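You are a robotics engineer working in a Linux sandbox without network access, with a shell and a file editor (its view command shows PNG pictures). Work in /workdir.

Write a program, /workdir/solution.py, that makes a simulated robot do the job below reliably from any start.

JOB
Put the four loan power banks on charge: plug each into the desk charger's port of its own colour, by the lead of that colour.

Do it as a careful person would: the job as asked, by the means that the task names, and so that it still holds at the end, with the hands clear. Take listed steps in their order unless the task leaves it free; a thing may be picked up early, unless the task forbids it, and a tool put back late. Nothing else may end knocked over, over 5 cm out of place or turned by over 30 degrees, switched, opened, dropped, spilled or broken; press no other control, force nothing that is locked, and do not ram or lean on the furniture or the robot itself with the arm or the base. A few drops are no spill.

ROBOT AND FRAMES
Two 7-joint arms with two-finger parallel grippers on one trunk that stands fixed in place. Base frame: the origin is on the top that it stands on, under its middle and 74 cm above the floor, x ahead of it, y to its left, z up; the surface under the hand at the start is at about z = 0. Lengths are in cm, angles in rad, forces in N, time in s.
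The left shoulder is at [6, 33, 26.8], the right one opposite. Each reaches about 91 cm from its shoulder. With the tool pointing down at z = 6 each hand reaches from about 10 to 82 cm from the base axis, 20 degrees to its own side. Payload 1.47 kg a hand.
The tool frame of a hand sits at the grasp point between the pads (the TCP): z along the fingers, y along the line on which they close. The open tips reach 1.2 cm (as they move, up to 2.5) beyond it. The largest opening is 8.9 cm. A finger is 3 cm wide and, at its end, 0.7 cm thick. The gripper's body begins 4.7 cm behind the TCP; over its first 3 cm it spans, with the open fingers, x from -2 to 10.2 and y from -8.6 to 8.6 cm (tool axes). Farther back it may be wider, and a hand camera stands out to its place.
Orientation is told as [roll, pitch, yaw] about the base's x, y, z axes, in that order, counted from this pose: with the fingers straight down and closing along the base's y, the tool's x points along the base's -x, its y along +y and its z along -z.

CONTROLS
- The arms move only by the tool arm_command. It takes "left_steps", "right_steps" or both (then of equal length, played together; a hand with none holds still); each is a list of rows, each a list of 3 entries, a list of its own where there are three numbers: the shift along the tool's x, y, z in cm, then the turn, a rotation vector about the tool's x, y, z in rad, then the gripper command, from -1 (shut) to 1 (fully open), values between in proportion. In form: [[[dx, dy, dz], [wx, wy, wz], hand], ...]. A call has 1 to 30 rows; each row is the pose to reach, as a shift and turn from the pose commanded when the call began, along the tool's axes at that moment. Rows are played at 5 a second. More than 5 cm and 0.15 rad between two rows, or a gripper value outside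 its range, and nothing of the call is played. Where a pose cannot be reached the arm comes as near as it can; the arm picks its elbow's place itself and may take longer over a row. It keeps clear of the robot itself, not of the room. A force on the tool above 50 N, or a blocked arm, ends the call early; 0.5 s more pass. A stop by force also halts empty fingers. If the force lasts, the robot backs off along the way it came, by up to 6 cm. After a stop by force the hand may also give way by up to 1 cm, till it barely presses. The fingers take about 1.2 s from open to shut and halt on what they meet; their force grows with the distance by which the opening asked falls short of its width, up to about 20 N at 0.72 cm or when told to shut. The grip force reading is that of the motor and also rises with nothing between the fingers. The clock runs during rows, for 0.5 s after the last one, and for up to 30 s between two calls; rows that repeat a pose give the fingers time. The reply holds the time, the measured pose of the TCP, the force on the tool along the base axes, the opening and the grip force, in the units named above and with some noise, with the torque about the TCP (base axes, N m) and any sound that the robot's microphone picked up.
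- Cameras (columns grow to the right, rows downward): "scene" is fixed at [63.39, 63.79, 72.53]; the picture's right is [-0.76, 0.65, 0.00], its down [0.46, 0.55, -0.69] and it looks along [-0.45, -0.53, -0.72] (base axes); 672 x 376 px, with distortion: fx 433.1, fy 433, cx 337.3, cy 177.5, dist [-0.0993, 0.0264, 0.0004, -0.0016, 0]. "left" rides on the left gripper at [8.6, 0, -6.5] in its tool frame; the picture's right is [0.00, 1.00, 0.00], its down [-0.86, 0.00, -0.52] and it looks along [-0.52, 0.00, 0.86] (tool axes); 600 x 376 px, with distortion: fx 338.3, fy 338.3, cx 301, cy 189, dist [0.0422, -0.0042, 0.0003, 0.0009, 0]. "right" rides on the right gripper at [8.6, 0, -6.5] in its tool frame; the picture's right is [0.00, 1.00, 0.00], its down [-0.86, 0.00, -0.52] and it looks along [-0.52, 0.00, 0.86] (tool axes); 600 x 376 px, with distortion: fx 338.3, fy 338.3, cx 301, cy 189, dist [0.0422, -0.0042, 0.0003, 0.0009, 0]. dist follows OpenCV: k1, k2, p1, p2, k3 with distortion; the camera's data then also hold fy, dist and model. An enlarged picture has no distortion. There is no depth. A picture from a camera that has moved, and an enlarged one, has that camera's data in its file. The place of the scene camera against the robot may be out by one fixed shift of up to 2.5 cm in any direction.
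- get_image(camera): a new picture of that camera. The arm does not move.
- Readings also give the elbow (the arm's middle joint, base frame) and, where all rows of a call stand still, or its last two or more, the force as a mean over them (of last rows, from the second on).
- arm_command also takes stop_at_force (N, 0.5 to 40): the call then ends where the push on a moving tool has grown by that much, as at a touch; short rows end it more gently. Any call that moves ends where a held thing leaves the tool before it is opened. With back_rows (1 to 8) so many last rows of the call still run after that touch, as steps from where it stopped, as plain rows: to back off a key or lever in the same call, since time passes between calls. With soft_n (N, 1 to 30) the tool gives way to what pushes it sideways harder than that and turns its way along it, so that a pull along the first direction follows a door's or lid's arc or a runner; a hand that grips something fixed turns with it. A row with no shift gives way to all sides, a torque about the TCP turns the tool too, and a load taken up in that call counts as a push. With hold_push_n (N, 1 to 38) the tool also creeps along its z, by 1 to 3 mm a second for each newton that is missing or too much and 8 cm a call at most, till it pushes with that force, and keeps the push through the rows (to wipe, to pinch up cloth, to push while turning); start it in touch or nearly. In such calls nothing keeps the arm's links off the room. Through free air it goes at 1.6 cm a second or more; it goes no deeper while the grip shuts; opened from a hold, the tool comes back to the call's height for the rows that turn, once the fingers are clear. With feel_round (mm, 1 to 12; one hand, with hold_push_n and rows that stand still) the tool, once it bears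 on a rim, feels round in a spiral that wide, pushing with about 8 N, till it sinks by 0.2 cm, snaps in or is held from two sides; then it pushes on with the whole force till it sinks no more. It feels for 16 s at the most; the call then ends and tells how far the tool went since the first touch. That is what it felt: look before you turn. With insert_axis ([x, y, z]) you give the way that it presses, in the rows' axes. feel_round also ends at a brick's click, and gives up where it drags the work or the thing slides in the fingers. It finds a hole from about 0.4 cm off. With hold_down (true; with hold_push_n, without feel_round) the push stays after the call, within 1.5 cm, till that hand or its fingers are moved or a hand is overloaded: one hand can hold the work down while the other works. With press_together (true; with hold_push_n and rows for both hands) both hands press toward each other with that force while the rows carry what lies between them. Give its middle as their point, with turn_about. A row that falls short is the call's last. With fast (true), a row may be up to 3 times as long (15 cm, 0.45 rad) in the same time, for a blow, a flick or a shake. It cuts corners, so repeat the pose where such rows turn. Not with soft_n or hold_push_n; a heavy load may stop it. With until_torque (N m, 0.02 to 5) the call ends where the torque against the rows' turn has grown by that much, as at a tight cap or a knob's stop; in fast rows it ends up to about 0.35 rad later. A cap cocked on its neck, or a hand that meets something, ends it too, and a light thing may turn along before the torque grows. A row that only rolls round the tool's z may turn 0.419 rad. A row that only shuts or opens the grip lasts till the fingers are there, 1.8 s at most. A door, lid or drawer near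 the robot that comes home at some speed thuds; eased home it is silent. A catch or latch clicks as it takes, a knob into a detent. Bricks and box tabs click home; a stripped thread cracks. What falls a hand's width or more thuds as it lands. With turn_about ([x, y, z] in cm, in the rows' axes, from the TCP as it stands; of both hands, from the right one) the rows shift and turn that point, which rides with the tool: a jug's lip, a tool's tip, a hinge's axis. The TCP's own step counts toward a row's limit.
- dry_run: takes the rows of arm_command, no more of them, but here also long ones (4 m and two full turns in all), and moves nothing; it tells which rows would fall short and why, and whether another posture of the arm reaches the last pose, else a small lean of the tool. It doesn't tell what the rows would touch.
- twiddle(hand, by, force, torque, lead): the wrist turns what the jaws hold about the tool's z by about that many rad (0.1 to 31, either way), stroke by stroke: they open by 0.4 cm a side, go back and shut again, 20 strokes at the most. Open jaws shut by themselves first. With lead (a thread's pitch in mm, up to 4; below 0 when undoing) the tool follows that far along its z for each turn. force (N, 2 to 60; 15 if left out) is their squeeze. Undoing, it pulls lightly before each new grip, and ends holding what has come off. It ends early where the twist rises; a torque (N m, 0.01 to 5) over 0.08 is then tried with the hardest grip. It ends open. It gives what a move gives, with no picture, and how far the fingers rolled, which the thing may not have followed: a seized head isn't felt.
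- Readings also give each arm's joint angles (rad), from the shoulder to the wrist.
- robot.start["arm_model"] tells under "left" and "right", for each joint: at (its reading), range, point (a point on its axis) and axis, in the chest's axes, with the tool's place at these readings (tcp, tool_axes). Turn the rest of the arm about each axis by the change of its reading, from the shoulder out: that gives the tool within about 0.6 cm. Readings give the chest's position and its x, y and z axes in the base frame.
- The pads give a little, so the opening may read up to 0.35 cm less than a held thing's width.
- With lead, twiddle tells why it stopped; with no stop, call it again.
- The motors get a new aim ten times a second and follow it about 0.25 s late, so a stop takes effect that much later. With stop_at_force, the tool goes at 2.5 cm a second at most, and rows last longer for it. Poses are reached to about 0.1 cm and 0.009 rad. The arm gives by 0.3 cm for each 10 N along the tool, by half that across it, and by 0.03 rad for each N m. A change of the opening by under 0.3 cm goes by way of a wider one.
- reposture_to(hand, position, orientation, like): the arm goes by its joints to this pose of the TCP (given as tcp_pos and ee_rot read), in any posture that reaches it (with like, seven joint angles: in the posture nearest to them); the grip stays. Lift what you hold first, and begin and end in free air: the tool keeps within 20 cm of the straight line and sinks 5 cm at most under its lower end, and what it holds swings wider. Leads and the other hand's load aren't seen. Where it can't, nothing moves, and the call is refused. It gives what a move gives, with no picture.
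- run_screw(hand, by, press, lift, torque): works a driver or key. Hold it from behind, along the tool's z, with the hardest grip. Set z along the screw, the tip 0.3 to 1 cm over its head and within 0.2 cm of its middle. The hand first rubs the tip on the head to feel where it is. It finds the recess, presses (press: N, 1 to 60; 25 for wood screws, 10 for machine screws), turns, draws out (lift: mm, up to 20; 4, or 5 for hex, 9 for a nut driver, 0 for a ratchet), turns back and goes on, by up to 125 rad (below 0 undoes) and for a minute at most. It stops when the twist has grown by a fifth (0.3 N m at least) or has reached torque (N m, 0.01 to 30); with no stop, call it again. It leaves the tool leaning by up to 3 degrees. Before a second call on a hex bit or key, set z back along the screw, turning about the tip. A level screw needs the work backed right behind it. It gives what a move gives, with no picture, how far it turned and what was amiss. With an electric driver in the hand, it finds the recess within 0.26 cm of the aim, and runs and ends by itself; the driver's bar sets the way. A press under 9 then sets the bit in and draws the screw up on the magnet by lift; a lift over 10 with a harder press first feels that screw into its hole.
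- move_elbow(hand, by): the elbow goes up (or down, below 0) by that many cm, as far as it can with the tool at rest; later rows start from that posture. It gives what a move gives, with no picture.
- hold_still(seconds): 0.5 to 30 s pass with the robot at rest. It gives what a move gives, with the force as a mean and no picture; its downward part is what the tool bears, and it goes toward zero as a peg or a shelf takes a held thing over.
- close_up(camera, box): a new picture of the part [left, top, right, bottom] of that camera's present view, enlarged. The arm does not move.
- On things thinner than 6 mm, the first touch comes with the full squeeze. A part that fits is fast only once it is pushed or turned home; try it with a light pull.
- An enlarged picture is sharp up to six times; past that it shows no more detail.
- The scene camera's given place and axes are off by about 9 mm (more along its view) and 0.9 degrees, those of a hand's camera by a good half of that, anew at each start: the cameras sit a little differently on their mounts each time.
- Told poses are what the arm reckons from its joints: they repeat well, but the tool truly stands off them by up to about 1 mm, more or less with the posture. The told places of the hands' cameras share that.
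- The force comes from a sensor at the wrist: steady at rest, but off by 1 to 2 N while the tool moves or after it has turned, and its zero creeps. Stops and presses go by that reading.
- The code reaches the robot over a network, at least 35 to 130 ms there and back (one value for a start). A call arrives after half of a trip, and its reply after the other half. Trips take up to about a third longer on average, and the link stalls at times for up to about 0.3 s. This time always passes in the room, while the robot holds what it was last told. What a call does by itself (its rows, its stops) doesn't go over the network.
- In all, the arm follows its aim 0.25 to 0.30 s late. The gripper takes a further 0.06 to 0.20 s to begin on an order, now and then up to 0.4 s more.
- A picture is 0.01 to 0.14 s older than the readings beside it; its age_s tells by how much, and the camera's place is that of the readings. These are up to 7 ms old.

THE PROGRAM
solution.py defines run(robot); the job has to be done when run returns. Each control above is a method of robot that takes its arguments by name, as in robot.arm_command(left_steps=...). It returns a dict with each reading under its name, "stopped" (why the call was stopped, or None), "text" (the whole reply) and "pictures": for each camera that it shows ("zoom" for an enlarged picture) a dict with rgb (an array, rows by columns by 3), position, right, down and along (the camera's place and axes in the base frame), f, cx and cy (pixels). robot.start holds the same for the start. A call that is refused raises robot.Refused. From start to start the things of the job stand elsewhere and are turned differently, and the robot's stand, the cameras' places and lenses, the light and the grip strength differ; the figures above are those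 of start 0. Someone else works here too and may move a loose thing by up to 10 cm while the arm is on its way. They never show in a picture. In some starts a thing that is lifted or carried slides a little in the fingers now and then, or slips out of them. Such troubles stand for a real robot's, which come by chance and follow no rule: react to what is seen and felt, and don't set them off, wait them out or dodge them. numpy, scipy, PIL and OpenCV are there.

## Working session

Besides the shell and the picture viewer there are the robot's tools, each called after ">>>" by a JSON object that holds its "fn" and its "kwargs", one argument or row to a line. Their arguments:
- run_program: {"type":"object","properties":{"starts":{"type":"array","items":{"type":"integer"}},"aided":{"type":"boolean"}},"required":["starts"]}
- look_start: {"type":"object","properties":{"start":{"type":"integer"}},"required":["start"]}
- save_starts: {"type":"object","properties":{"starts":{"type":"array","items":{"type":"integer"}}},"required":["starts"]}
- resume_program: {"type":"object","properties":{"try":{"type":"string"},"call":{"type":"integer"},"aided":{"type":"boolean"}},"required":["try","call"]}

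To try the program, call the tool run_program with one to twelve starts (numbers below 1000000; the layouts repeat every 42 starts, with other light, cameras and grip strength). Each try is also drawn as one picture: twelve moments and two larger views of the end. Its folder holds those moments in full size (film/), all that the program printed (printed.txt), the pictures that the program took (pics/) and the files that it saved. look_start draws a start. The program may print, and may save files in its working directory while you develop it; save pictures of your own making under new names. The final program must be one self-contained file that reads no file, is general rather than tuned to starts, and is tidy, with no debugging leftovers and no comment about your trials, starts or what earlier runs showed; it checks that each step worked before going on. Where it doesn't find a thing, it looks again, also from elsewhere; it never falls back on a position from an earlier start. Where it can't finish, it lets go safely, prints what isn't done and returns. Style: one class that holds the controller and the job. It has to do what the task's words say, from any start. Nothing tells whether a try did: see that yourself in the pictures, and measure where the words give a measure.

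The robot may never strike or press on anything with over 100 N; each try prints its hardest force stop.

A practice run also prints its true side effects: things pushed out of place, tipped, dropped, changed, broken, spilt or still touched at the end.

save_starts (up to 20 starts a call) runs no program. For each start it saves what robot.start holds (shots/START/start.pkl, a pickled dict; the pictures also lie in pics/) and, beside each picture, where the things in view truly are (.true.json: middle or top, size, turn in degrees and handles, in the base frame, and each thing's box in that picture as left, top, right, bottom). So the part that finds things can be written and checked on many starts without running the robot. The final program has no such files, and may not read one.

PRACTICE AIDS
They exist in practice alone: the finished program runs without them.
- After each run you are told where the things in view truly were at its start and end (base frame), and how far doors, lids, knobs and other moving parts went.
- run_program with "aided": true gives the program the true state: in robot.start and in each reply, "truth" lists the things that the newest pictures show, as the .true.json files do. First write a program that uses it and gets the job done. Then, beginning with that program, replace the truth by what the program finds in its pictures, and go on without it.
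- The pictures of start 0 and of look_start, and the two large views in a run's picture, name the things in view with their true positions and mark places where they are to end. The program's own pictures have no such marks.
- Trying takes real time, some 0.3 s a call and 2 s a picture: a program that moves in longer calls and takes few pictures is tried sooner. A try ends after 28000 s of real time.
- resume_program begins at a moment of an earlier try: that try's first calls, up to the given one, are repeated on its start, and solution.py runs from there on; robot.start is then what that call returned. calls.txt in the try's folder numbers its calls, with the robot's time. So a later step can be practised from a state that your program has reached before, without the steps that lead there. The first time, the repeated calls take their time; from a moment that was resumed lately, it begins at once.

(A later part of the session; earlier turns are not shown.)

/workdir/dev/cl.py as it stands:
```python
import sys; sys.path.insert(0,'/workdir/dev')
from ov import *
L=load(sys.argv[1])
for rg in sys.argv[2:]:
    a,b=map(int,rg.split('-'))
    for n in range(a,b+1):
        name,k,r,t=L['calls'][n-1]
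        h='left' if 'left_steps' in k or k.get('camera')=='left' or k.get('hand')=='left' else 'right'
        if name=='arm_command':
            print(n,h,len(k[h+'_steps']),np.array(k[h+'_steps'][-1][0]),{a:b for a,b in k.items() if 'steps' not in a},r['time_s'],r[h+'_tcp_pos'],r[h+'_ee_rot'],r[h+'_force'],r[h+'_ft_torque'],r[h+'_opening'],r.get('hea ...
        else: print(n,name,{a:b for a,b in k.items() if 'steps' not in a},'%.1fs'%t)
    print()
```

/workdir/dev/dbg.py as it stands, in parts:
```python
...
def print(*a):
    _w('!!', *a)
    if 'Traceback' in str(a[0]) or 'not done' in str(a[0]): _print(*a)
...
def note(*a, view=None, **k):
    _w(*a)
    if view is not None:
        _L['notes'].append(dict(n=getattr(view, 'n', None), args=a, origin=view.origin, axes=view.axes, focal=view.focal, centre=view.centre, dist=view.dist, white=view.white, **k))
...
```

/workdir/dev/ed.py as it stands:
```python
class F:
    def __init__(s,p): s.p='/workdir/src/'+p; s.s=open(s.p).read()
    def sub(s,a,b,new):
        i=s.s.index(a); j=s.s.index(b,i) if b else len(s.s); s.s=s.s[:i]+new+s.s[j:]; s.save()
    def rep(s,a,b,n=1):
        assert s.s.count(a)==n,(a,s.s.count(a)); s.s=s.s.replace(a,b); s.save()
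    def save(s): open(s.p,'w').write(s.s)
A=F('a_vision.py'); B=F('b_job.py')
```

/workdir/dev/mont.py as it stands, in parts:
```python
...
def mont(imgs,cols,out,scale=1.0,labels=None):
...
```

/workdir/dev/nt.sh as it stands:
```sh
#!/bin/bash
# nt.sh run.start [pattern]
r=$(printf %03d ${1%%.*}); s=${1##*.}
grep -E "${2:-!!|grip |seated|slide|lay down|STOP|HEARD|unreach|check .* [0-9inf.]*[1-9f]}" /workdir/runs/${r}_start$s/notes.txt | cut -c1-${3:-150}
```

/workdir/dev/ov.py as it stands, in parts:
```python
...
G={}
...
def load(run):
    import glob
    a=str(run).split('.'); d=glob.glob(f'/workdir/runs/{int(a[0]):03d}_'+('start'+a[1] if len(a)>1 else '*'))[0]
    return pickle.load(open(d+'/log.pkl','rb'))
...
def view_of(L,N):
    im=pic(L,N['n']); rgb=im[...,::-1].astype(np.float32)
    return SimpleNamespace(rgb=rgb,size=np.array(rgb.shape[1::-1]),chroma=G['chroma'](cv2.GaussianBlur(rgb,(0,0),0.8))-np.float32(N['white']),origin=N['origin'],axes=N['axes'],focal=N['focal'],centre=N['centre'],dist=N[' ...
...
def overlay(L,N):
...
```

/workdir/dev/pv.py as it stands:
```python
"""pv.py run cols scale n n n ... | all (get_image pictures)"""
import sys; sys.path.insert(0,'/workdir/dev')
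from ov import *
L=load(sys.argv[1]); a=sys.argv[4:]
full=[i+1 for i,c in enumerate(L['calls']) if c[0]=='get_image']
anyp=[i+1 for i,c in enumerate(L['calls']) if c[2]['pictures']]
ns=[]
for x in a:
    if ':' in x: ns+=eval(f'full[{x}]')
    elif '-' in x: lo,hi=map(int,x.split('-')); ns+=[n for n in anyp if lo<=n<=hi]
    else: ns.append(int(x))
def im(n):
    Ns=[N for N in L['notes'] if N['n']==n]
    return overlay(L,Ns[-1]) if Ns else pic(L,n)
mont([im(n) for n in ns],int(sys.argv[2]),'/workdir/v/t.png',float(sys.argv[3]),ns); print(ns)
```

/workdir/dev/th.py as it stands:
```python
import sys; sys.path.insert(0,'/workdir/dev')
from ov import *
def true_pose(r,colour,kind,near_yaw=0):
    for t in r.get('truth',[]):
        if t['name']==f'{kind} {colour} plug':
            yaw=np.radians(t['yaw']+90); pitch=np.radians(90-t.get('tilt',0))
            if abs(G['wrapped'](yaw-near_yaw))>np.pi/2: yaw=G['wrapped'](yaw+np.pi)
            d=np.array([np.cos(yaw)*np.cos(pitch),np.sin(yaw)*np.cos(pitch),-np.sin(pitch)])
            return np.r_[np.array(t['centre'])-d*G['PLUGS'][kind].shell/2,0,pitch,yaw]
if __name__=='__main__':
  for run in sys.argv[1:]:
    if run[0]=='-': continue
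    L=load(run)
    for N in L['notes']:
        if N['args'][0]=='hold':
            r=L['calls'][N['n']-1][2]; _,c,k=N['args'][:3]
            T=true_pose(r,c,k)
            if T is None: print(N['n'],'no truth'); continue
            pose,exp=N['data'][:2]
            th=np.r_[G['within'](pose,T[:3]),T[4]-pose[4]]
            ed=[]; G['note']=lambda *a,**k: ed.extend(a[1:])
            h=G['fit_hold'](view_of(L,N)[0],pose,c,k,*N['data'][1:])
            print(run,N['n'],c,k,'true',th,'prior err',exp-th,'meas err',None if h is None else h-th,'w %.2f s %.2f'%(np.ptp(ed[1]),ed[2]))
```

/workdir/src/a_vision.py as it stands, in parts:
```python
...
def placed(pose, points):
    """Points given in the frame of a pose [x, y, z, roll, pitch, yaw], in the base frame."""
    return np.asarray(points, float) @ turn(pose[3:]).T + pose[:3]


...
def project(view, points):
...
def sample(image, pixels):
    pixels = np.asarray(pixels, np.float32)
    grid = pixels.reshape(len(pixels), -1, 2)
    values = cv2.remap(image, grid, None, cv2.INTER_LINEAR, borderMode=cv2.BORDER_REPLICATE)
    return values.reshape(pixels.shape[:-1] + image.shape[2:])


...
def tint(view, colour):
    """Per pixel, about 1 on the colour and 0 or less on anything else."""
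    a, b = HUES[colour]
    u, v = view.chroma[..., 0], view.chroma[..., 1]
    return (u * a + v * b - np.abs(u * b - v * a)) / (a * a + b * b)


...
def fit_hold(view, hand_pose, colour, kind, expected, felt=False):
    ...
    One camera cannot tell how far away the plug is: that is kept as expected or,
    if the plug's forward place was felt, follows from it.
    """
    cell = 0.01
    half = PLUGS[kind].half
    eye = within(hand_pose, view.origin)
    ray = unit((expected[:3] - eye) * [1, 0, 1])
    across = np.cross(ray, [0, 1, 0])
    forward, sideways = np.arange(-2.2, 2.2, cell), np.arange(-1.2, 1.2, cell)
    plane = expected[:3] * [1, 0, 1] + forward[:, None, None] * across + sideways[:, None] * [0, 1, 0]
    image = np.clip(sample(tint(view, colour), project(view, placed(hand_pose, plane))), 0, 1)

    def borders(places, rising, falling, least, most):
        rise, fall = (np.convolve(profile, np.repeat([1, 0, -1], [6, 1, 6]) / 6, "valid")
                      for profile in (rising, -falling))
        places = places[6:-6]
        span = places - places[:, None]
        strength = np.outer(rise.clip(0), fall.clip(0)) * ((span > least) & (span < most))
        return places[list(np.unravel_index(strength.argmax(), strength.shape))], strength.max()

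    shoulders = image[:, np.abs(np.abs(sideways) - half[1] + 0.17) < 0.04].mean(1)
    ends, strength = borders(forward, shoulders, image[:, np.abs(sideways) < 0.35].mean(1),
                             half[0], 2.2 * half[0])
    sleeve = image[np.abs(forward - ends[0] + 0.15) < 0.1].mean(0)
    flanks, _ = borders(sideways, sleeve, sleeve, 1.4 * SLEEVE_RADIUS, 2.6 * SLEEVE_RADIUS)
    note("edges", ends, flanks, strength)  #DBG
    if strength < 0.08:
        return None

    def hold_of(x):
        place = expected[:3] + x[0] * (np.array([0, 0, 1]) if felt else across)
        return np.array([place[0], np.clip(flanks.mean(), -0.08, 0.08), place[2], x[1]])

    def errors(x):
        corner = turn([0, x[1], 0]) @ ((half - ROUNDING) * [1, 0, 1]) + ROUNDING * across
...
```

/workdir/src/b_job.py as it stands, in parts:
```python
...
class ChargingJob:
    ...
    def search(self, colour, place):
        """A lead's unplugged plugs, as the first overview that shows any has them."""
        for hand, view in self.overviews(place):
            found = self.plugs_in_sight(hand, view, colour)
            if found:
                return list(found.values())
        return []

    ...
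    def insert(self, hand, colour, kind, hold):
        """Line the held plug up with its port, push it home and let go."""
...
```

View /workdir/v/t.png

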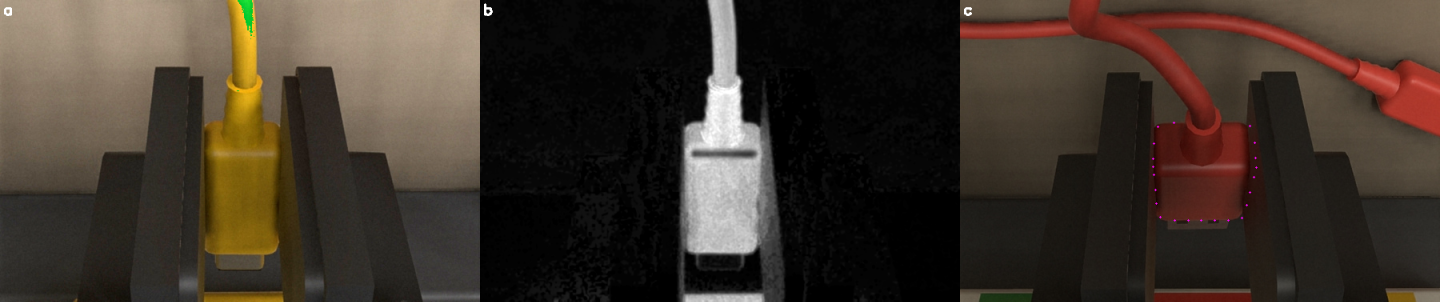

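```bash
cd /workdir && R=$(ls -d runs/01[67]_* | sed 's/runs\/0*\([0-9]*\)_start/\1./'); python3 dev/th.py $R > v/th_old.txt; PYTHONPATH=dev python3 - <<'E'
from ed import *
A.sub("    forward, sideways = np.arange(-2.2, 2.2, cell)","    def borders(",'''    forward, sideways = np.arange(-2.2, 2.2, cell), np.arange(-1.3, 1.3, cell)
    plane = expected[:3] * [1, 0, 1] + forward[:, None, None] * across + sideways[:, None] * [0, 1, 0]
    image = np.clip(sample(tint(view, colour), project(view, placed(hand_pose, plane))), 0, 1)
    image = ndimage.grey_closing(image, (25, 1))    # bridges highlights

''')
A.sub("    shoulders = image[:, np.abs(","    if strength < 0.08",'''    body = image[np.abs(forward) < 0.6].mean(0)
    middle = borders(sideways, body, body, 1.85 * half[1], 2.25 * half[1])[0].mean()
    aside = np.abs(sideways - middle)
    ends, strength = borders(forward, image[:, np.abs(aside - half[1] + 0.17) < 0.04].mean(1),
                             image[:, aside < 0.35].mean(1), half[0], 2.2 * half[0])
    note("edges", ends, middle, strength)  #DBG
''')
A.rep("np.clip(flanks.mean(), -0.08, 0.08)","middle")
E
sed -i 's/np.ptp(ed\[1\])/np.mean(ed[1])/' dev/th.py; python3 dev/th.py $R > v/th_new.txt; python3 - <<'E'
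import re,numpy as np
np.set_printoptions(precision=3,suppress=True,linewidth=200)
def rd(f):
    o={}
    for l in open(f):
        m=re.search(r'meas err \[(.*?)\] w (\S+) s (\S+)',l)
        if m: o[' '.join(l.split()[:4])]=np.array(m[1].split()+[m[2],m[3]],float)
    return o
a,b=rd('/workdir/v/th_old.txt'),rd('/workdir/v/th_new.txt')
for d in (a,b):
    x=np.array(list(d.values())); print(len(x),np.median(x,0),np.percentile(np.abs(x-np.median(x,0)),90,axis=0),x[:,-1].min())
for k in b:
    if abs(b[k][3])>0.07 or k in a and abs(a[k][3])>0.07: print(k,a.get(k),b[k])
runs=sorted({k.split()[0] for k in b})
for r in runs: print(r,np.array([b[k][4] for k in b if k.split()[0]==r]))
E
```

```text
153 [ 0.068  0.027 -0.069  0.023  0.62   0.45 ] [0.183 0.112 0.192 0.032 0.02  0.17 ] 0.08
153 [ 0.061  0.036 -0.072  0.022  0.03   0.44 ] [0.183 0.161 0.187 0.033 0.15  0.15 ] 0.08
16.3 324 blue small [ 0.488  0.049  0.018 -0.331  0.67   0.23 ] [ 0.475 -0.146  0.005 -0.366 -0.18   0.17 ]
16.3 332 blue small [ 0.073 -0.091  0.332  0.043  0.72   0.08 ] [0.073 0.019 0.333 0.083 0.06  0.09 ]
17.22 107 red small [ 0.193 -0.07   0.035 -0.442  0.61   0.44 ] [ 0.192 -0.03   0.034 -0.41   0.02   0.44 ]
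17.29 425 red small [ 0.218  0.05   0.154 -0.436  0.62   0.55 ] [ 0.218  0.02   0.154 -0.436  0.05   0.5  ]
17.33 196 yellow small [ 0.27  -0.122  0.159  0.397  0.61   0.15 ] [ 0.078  0.233 -0.039  0.052  0.28   0.27 ]
17.4 293 blue small [ 0.325  0.002  0.244 -0.758  0.61   0.42 ] [ 0.328  0.082  0.247 -0.758  0.1    0.33 ]
17.4 335 blue small [0.107 0.052 0.039 0.077 0.62  0.3  ] [0.097 0.142 0.028 0.071 0.16  0.31 ]
16.1 [-0.07  0.06  0.1   0.07  0.11  0.09 -0.04  0.16]
16.11 [ 0.1   0.02  0.12 -0.06  0.17  0.11 -0.02 -0.02]
16.16 [-0.03  0.01  0.1   0.14  0.08  0.18  0.07  0.19]
16.28 [-0.02  0.02  0.11  0.07  0.15  0.11  0.05]
16.3 [ 0.09  0.04  0.01 -0.18  0.06  0.01 -0.01]
16.7 [-0.03  0.01 -0.02 -0.03  0.12  0.05  0.05  0.1 ]
16.8 [-0.01  0.08  0.03 -0.05  0.03 -0.02  0.03 -0.15]
17.0 [-0.06 -0.01  0.04 -0.03  0.1   0.03 -0.01  0.1 ]
17.1 [ 0.01  0.03  0.11 -0.01  0.11  0.18  0.13  0.16]
17.16 [0.09 0.02 0.1  0.2  0.2  0.18 0.07 0.2 ]
17.21 [ 0.05  0.08  0.01  0.01 -0.07 -0.08  0.05  0.12]
17.22 [ 0.01  0.02 -0.06 -0.05 -0.14 -0.04  0.01]
17.28 [-0.07 -0.    0.17  0.01  0.13  0.19  0.05  0.05]
17.29 [ 0.03  0.08 -0.06 -0.12 -0.01 -0.04  0.07 -0.02  0.02  0.05  0.08]
17.3 [ 0.1   0.   -0.01 -0.01  0.09  0.08 -0.   -0.   -0.09]
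17.31 [ 0.01 -0.01 -0.  ]
17.33 [ 0.05  0.05  0.15  0.28 -0.07  0.22  0.1   0.02  0.21  0.02]
17.4 [ 0.15  0.02 -0.05 -0.23 -0.1  -0.02 -0.02 -0.23  0.1   0.16  0.09]
17.9 [-0.02  0.03 -0.05 -0.13 -0.01 -0.16  0.   -0.01]
```

```bash
cd /workdir && cat > dev/tv.py <<'E'
import sys; sys.path.insert(0,'/workdir/dev')
from ov import *
ims=[];nm=[]
for a in sys.argv[1:]:
    run,n=a.split(':'); L=load(run)
    N=[N for N in L['notes'] if N['n']==int(n)][0]
    v,im=view_of(L,N)
    t=np.clip(G['tint'](v,N['args'][1]),0,1.2)/1.2*255
    ims+=[cv2.convertScaleAbs(overlay(L,N),alpha=1.8)[:,130:470],cv2.cvtColor(t.astype(np.uint8),8)[:,130:470]]; nm+=[a,'']
mont(ims,6,'/workdir/v/t.png',0.7,nm)
E
python3 dev/tv.py 17.22:107 17.29:425 17.4:293 17.4:270 17.4:335 17.29:433;  dev/nt.sh 17.4 'grip|tug|!!|STOP|HEARD|picked|seated|unreach|inspect|press' 150 | uniq | tail -32; dev/nt.sh 17.16 'grip|tug|!!|STOP|HEARD|picked|seated|unreach|lay' 150 | tail -22
```

```text
[184 232s] seated green wide right (0, 0.07) [-0.015 -0.026 -0.017]
[194 248s] grip blue small left 5.615 0.0 False
[199 251s] inspect blue small [38.549 36.038  0.532  0.127  0.086 -0.658] 0.022
[202 256s] picked left [-0.057  0.002  0.048  0.004 -0.002  0.   ] 1.28
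[215 285s] grip blue wide left 5.981 0.0 False
[220 288s] inspect blue wide [42.093 40.547  0.618  0.197  0.053 -0.277] 0.02
[223 294s] picked left [ 0.018  0.008  0.022  0.002  0.    -0.   ] 1.59
[236 319s] grip blue wide left -0.126 0.0 True
[241 322s] inspect blue wide [33.28  37.723  0.36   0.031  0.009 -0.12 ] 0.018
[244 327s] picked left [-0.026  0.028 -0.01   0.     0.     0.001] 1.59
[251 342s] press 18 1.328 snap [-0.7, 0.4, 0.3]
[251 342s] seated blue wide left (0, 0.07) [ 0.128 -0.041 -0.085]
[260 353s] grip blue small right 0.881 0.0 True
[265 356s] inspect blue small [25.133  6.195  0.12   0.287  0.023  0.888] 0.017
[268 362s] picked right [0.003 0.085 0.27  0.005 0.001 0.002] 1.25
[270 368s] !! blue lead: the plug sits badly in the fingers
[283 392s] grip blue small left 1.688 0.0 True
[288 395s] inspect blue small [ 33.105 -14.513   0.616   0.094   0.182   1.702] 0.025
[291 401s] picked left [ 0.034 -0.044  0.004  0.     0.003 -0.001] 1.28
[293 406s] !! blue lead: the plug sits badly in the fingers
[299 426s] HEARD thud
[305 436s] grip blue small left 1.489 0.0 True
[310 439s] inspect blue small [21.272 -3.049  0.381  0.15   0.133  1.518] 0.018
[313 445s] picked left [-0.008 -0.032  0.05   0.005  0.005 -0.001] 1.45
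[325 468s] grip blue small left 1.466 0.0 True
[330 471s] inspect blue small [21.347  3.841  0.499  0.09   0.057  1.482] 0.021
[333 476s] picked left [-0.022 -0.005 -0.009  0.     0.002 -0.004] 1.33
[339 487s] press 18 0.082 thud [-1.1, 0.1, -0.4]
[346 496s] press 18 0.605 thudsnap [3.6, -3.3, -1.9]
[347 499s] press 26 0.617 thudsnap [-0.6, 0.2, 0.0]
[347 499s] seated blue small left (0, 0.07) [-0.082 -0.025  0.085]
[362 514s] !! all four power banks are on charge
[198 271s] picked right [-0.005 -0.039  0.03  -0.002 -0.003 -0.003] 1.25
[204 281s] seated green small right (0, 0.07) [ 0.172 -0.037 -0.017]
[214 292s] grip blue small left -0.395 0.0 False
[222 300s] picked left [-0.046 -0.     1.64   0.     0.    -0.   ] 0.0
[224 304s] !! blue lead: the grip missed: the fingers shut to 0.00 cm
[231 310s] grip blue small left -0.39 0.0 False
[239 319s] picked left [-0.036  0.01   0.02  -0.002  0.    -0.002] 1.28
[241 325s] lay down 1.019 [29.713 11.791  2.62   0.     0.    -0.387] 0.0 0.0 False [0. 0. 0. 0. 0. 0.]
[252 339s] grip blue wide left -0.277 0.0 True
[260 349s] picked left [-0.004 -0.09  -0.004 -0.002 -0.002 -0.002] 1.6
[267 364s] seated blue wide left (0, 0.07) [ 0.004  0.    -0.063]
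[276 376s] grip blue small right 0.951 0.0 True
[282 381s] !! blue lead: the right hand did not get through: out of reach
[290 393s] grip blue small right 0.949 0.0 True
[296 397s] !! blue lead: the right hand did not get through: out of reach
[315 420s] grip blue small left 0.952 2.2 False
[323 430s] picked left [ 0.128 -0.025  0.216 -0.003  0.002  0.001] 1.25
[325 435s] lay down 0.961 [22.505  2.534  2.62   0.     0.     0.95 ] 0.0 0.0 False [0. 0. 0. 0. 0. 0.]
[336 452s] grip blue small right 1.276 0.0 True
[344 461s] picked right [-0.026 -0.002  0.    -0.003  0.002  0.001] 1.28
[350 472s] seated blue small right (0, 0.07) [ 0.345  0.027 -0.144]
[366 492s] !! all four power banks are on charge
```

View /workdir/v/t.png

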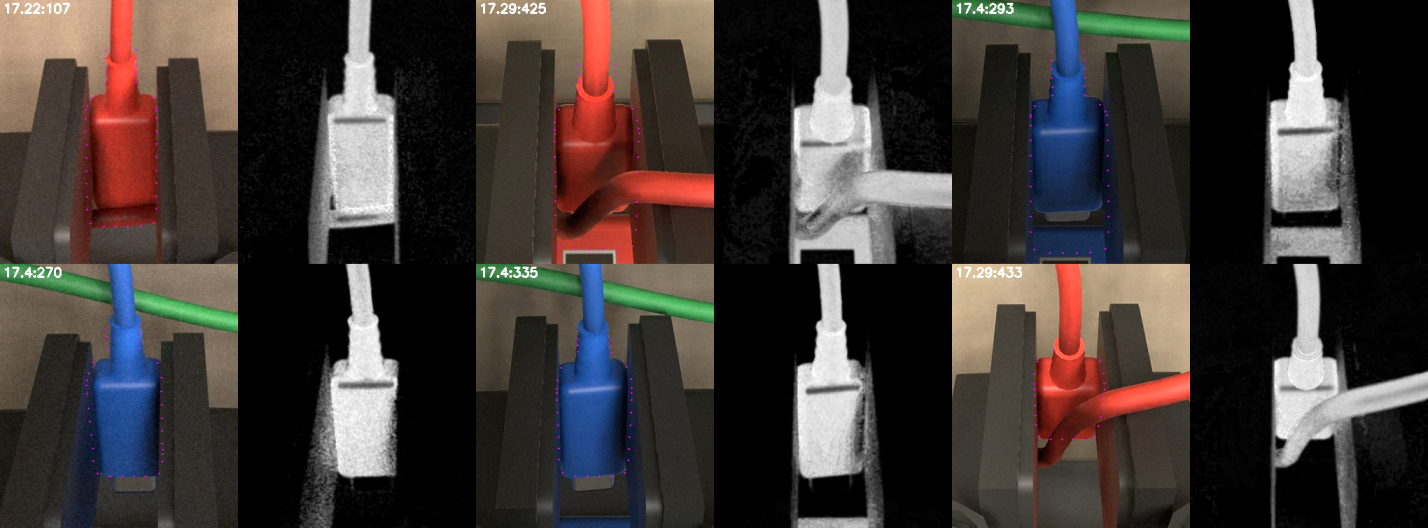

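```bash
cd /workdir && python3 dev/cl.py 17.16 274-283 | cut -c1-220;  python3 dev/cl.py 17.16 219-222 | cut -c1-220; python3 dev/cl.py 17.4 294-300 | cut -c1-220; python3 - <<'E'
import sys; sys.path.insert(0,'/workdir/dev')
from ov import *
L=load('17.16')
for n in (275,277,279,281,282): print(n,L['calls'][n-1][2].get('right_joint angles'))
print(L['calls'][281][2]['text'][:600])
L=load('17.22')
for n in (130,322,323): print(n,L['calls'][n-1][2].get('left_joint angles'), re.findall(r'.*out of reach.*',L['calls'][n-1][2]['text']))
E
dev/nt.sh 17.16 'inspect blue' 150 | uniq;  python3 dev/pv.py 17.16 4 0.55 209-219 271-281 
```

```text
274 reposture_to {'hand': 'left', 'position': [30.0, 44.0, 32.0], 'orientation': [0.0, 0.0, 0.7000000000000002], 'like': [-0.4297622790966885, -0.3, 0, 2.2, 0, 1.2, -2.8713549326864816]} 1.6s
275 reposture_to {'hand': 'right', 'position': [27.700483394578544, 1.377795659997913, 16.0], 'orientation': [0.0, 0.0, 0.9510375852727808], 'like': [1.007725651301088, -0.3, 0, 2.2, 0, 1.2, -3.0]} 1.9s
276 dry_run {} 0.5s
277 dry_run {} 0.2s
278 right 3 [-0.005  5.     1.97 ] {} 377.2 [23.6, 4.34, 14.02] [0.0, 0.002, 0.949] [0.0, 0.1, -0.1] [-0.01, 0.0, 0.01] 3.97   1.1s
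279 close_up {'camera': 'right', 'box': [131, 93, 306, 203]} 1.0s
280 right 3 [ 0.01  -4.992  3.006] {} 378.9 [27.64, 1.32, 10.97] [0.002, 0.002, 0.949] [-0.4, 0.0, -0.2] [0.01, -0.05, 0.01] 3.97   1.3s
281 close_up {'camera': 'right', 'box': [205, 109, 404, 234]} 1.0s
282 right 5 [-0.063  0.001  6.771] {} 380.7 [27.63, 1.33, 10.98] [0.0, 0.002, 0.949] [-0.1, 0.2, -0.3] [-0.01, -0.01, 0.01] 2.37   1.3s
283 right 4 [ 0.01  0.   -5.02] {} 382.2 [27.62, 1.33, 16.02] [0.0, 0.0, 0.949] [-0.1, 0.1, -0.1] [0.01, -0.01, 0.0] 2.37   1.3s

219 close_up {'camera': 'left', 'box': [211, 102, 395, 217]} 1.0s
220 left 5 [-0.048 -0.011  6.774] {} 297.1 [37.14, 17.47, 4.24] [0.0, 0.0, -0.401] [0.4, 0.3, 0.2] [-0.03, 0.07, 0.01] 2.43   1.5s
221 left 8 [-0.019  0.005  1.606] {'stop_at_force': 4} 298.2 [37.16, 17.45, 4.26] [0.0, 0.0, -0.401] [-0.1, 0.1, 0.0] [-0.01, -0.02, 0.0] 2.43   1.5s
222 left 2 [0. 0. 0.] {} 299.7 [37.16, 17.46, 4.26] [0.0, 0.0, -0.401] [0.1, 0.1, 0.1] [-0.01, 0.01, 0.0] 0.0   1.1s

294 left 3 [-0.469 -0.002 -2.533] {} 407.0 [37.08, -19.5, 8.85] [-0.002, -0.185, 0.003] [0.4, -0.2, -0.2] [-0.03, 0.05, 0.04] 1.28   5.3s
295 left 23 [17.927 17.751 -3.336] {'stop_at_force': 6} 418.2 [18.82, -1.8, 8.77] [0.005, -0.002, 2.8] [0.3, -0.1, -0.4] [0.08, 0.05, -0.04] 1.28   29.3s
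296 left 4 [0.   0.   4.77] {} 419.6 [18.79, -1.76, 3.97] [0.005, -0.002, 2.8] [0.1, -0.3, 0.1] [0.13, 0.01, -0.04] 1.28   4.0s
297 left 9 [0.008 0.008 1.432] {'stop_at_force': 3} 422.0 [18.8, -1.79, 2.81] [0.005, -0.002, 2.8] [0.0, 0.2, 0.0] [-0.02, -0.01, -0.01] 1.28  stopped in row 9 (left hand): the force on the tool changed  5.8s
298 left 2 [0. 0. 0.] {} 423.4 [18.8, -1.78, 2.81] [0.005, -0.002, 2.8] [-0.4, 0.1, -0.3] [-0.02, -0.06, 0.0] 2.09   2.6s
299 left 9 [  0.199   0.003 -13.191] {} 426.0 [19.01, -1.83, 15.99] [0.005, -0.002, 2.8] [-0.3, 0.4, -0.1] [-0.06, -0.06, 0.0] 2.09 thud  5.5s
300 reposture_to {'hand': 'left', 'position': [36.518768514193916, 14.994520740602283, 33.0], 'orientation': [0.0, 0.3999999999999999, 0.0], 'like': [0.5330196683915241, -0.3, 0, 2.2, 0, 1.2, -2.608572985198269]} 9.7s

275 [1.306, -0.124, -0.291, 2.381, -0.047, 0.883, -3.047]
277 None
279 None
281 None
282 [1.288, -0.024, -0.279, 2.442, -0.009, 0.724, -3.075]
time_s: 380.7
left_tcp_pos: [30.01, 44.02, 31.99]
left_ee_rot: [0.0, 0.004, 0.698]
left_force: [-0.3, 0.0, 0.1]
left_ft_torque: [0.01, -0.06, 0.01]
left_opening: 0.4
left_finger_force: 0.1
left_joint angles: [0.058, -0.794, -0.321, 2.391, -0.225, 1.524, -2.604]
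left_elbow: [-11.29, 35.61, 50.89]
right_tcp_pos: [27.63, 1.33, 10.98]
right_ee_rot: [0.0, 0.002, 0.949]
right_force: [-0.1, 0.2, -0.3]
right_ft_torque: [-0.01, -0.01, 0.01]
right_opening: 2.37
right_finger_force: 0.0
right_joint angles: [1.288, -0.024, -0.279, 2.442, -0.009, 0.724, -3.075]
right_elbow: [8.6, -29.29, 56.19]
right hand o
130 [1.023, -1.122, -0.981, 3.147, -1.264, 1.096, -0.044] ['left hand out of reach, approached as far as the arm can: row 3 (row 3: joint 4 at its end (1 is at the shoulder); short by 0.8 cm and 0.122 rad)']
322 [0.335, -0.653, 0.134, 3.159, -1.578, 0.326, 0.522] ['left hand out of reach, approached as far as the arm can: row 5 (row 5: joint 4 at its end (1 is at the shoulder); short by 0.8 cm and 0.0 rad)']
323 [0.429, -0.658, 0.035, 3.159, -1.576, 0.382, 0.496] ['left hand out of reach, approached as far as the arm can: row 1 (row 1: joint 4 at its end (1 is at the shoulder); short by 2.0 cm and 0.0 rad)']
[219 295s] inspect blue small [37.989 17.128  0.356 -0.048  0.036 -0.401] 0.019
[236 313s] inspect blue small [38.043 17.149  0.263  0.216  0.046 -0.387] 0.014
[257 342s] inspect blue wide [40.197 22.592  0.424  0.096  0.022 -0.267] 0.015
[281 379s] inspect blue small [28.154  2.116  0.199  0.115  0.033  0.94 ] 0.022
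[295 396s] inspect blue small [28.199  2.12   0.207 -0.233  0.075  0.92 ] 0.031
[320 423s] inspect blue small [28.196  2.127  0.424 -0.026  0.031  0.949] 0.022
[341 455s] inspect blue small [22.043  1.015  0.123  0.091  0.051  1.275] 0.025
[210, 211, 212, 217, 219, 272, 273, 279, 281]
```

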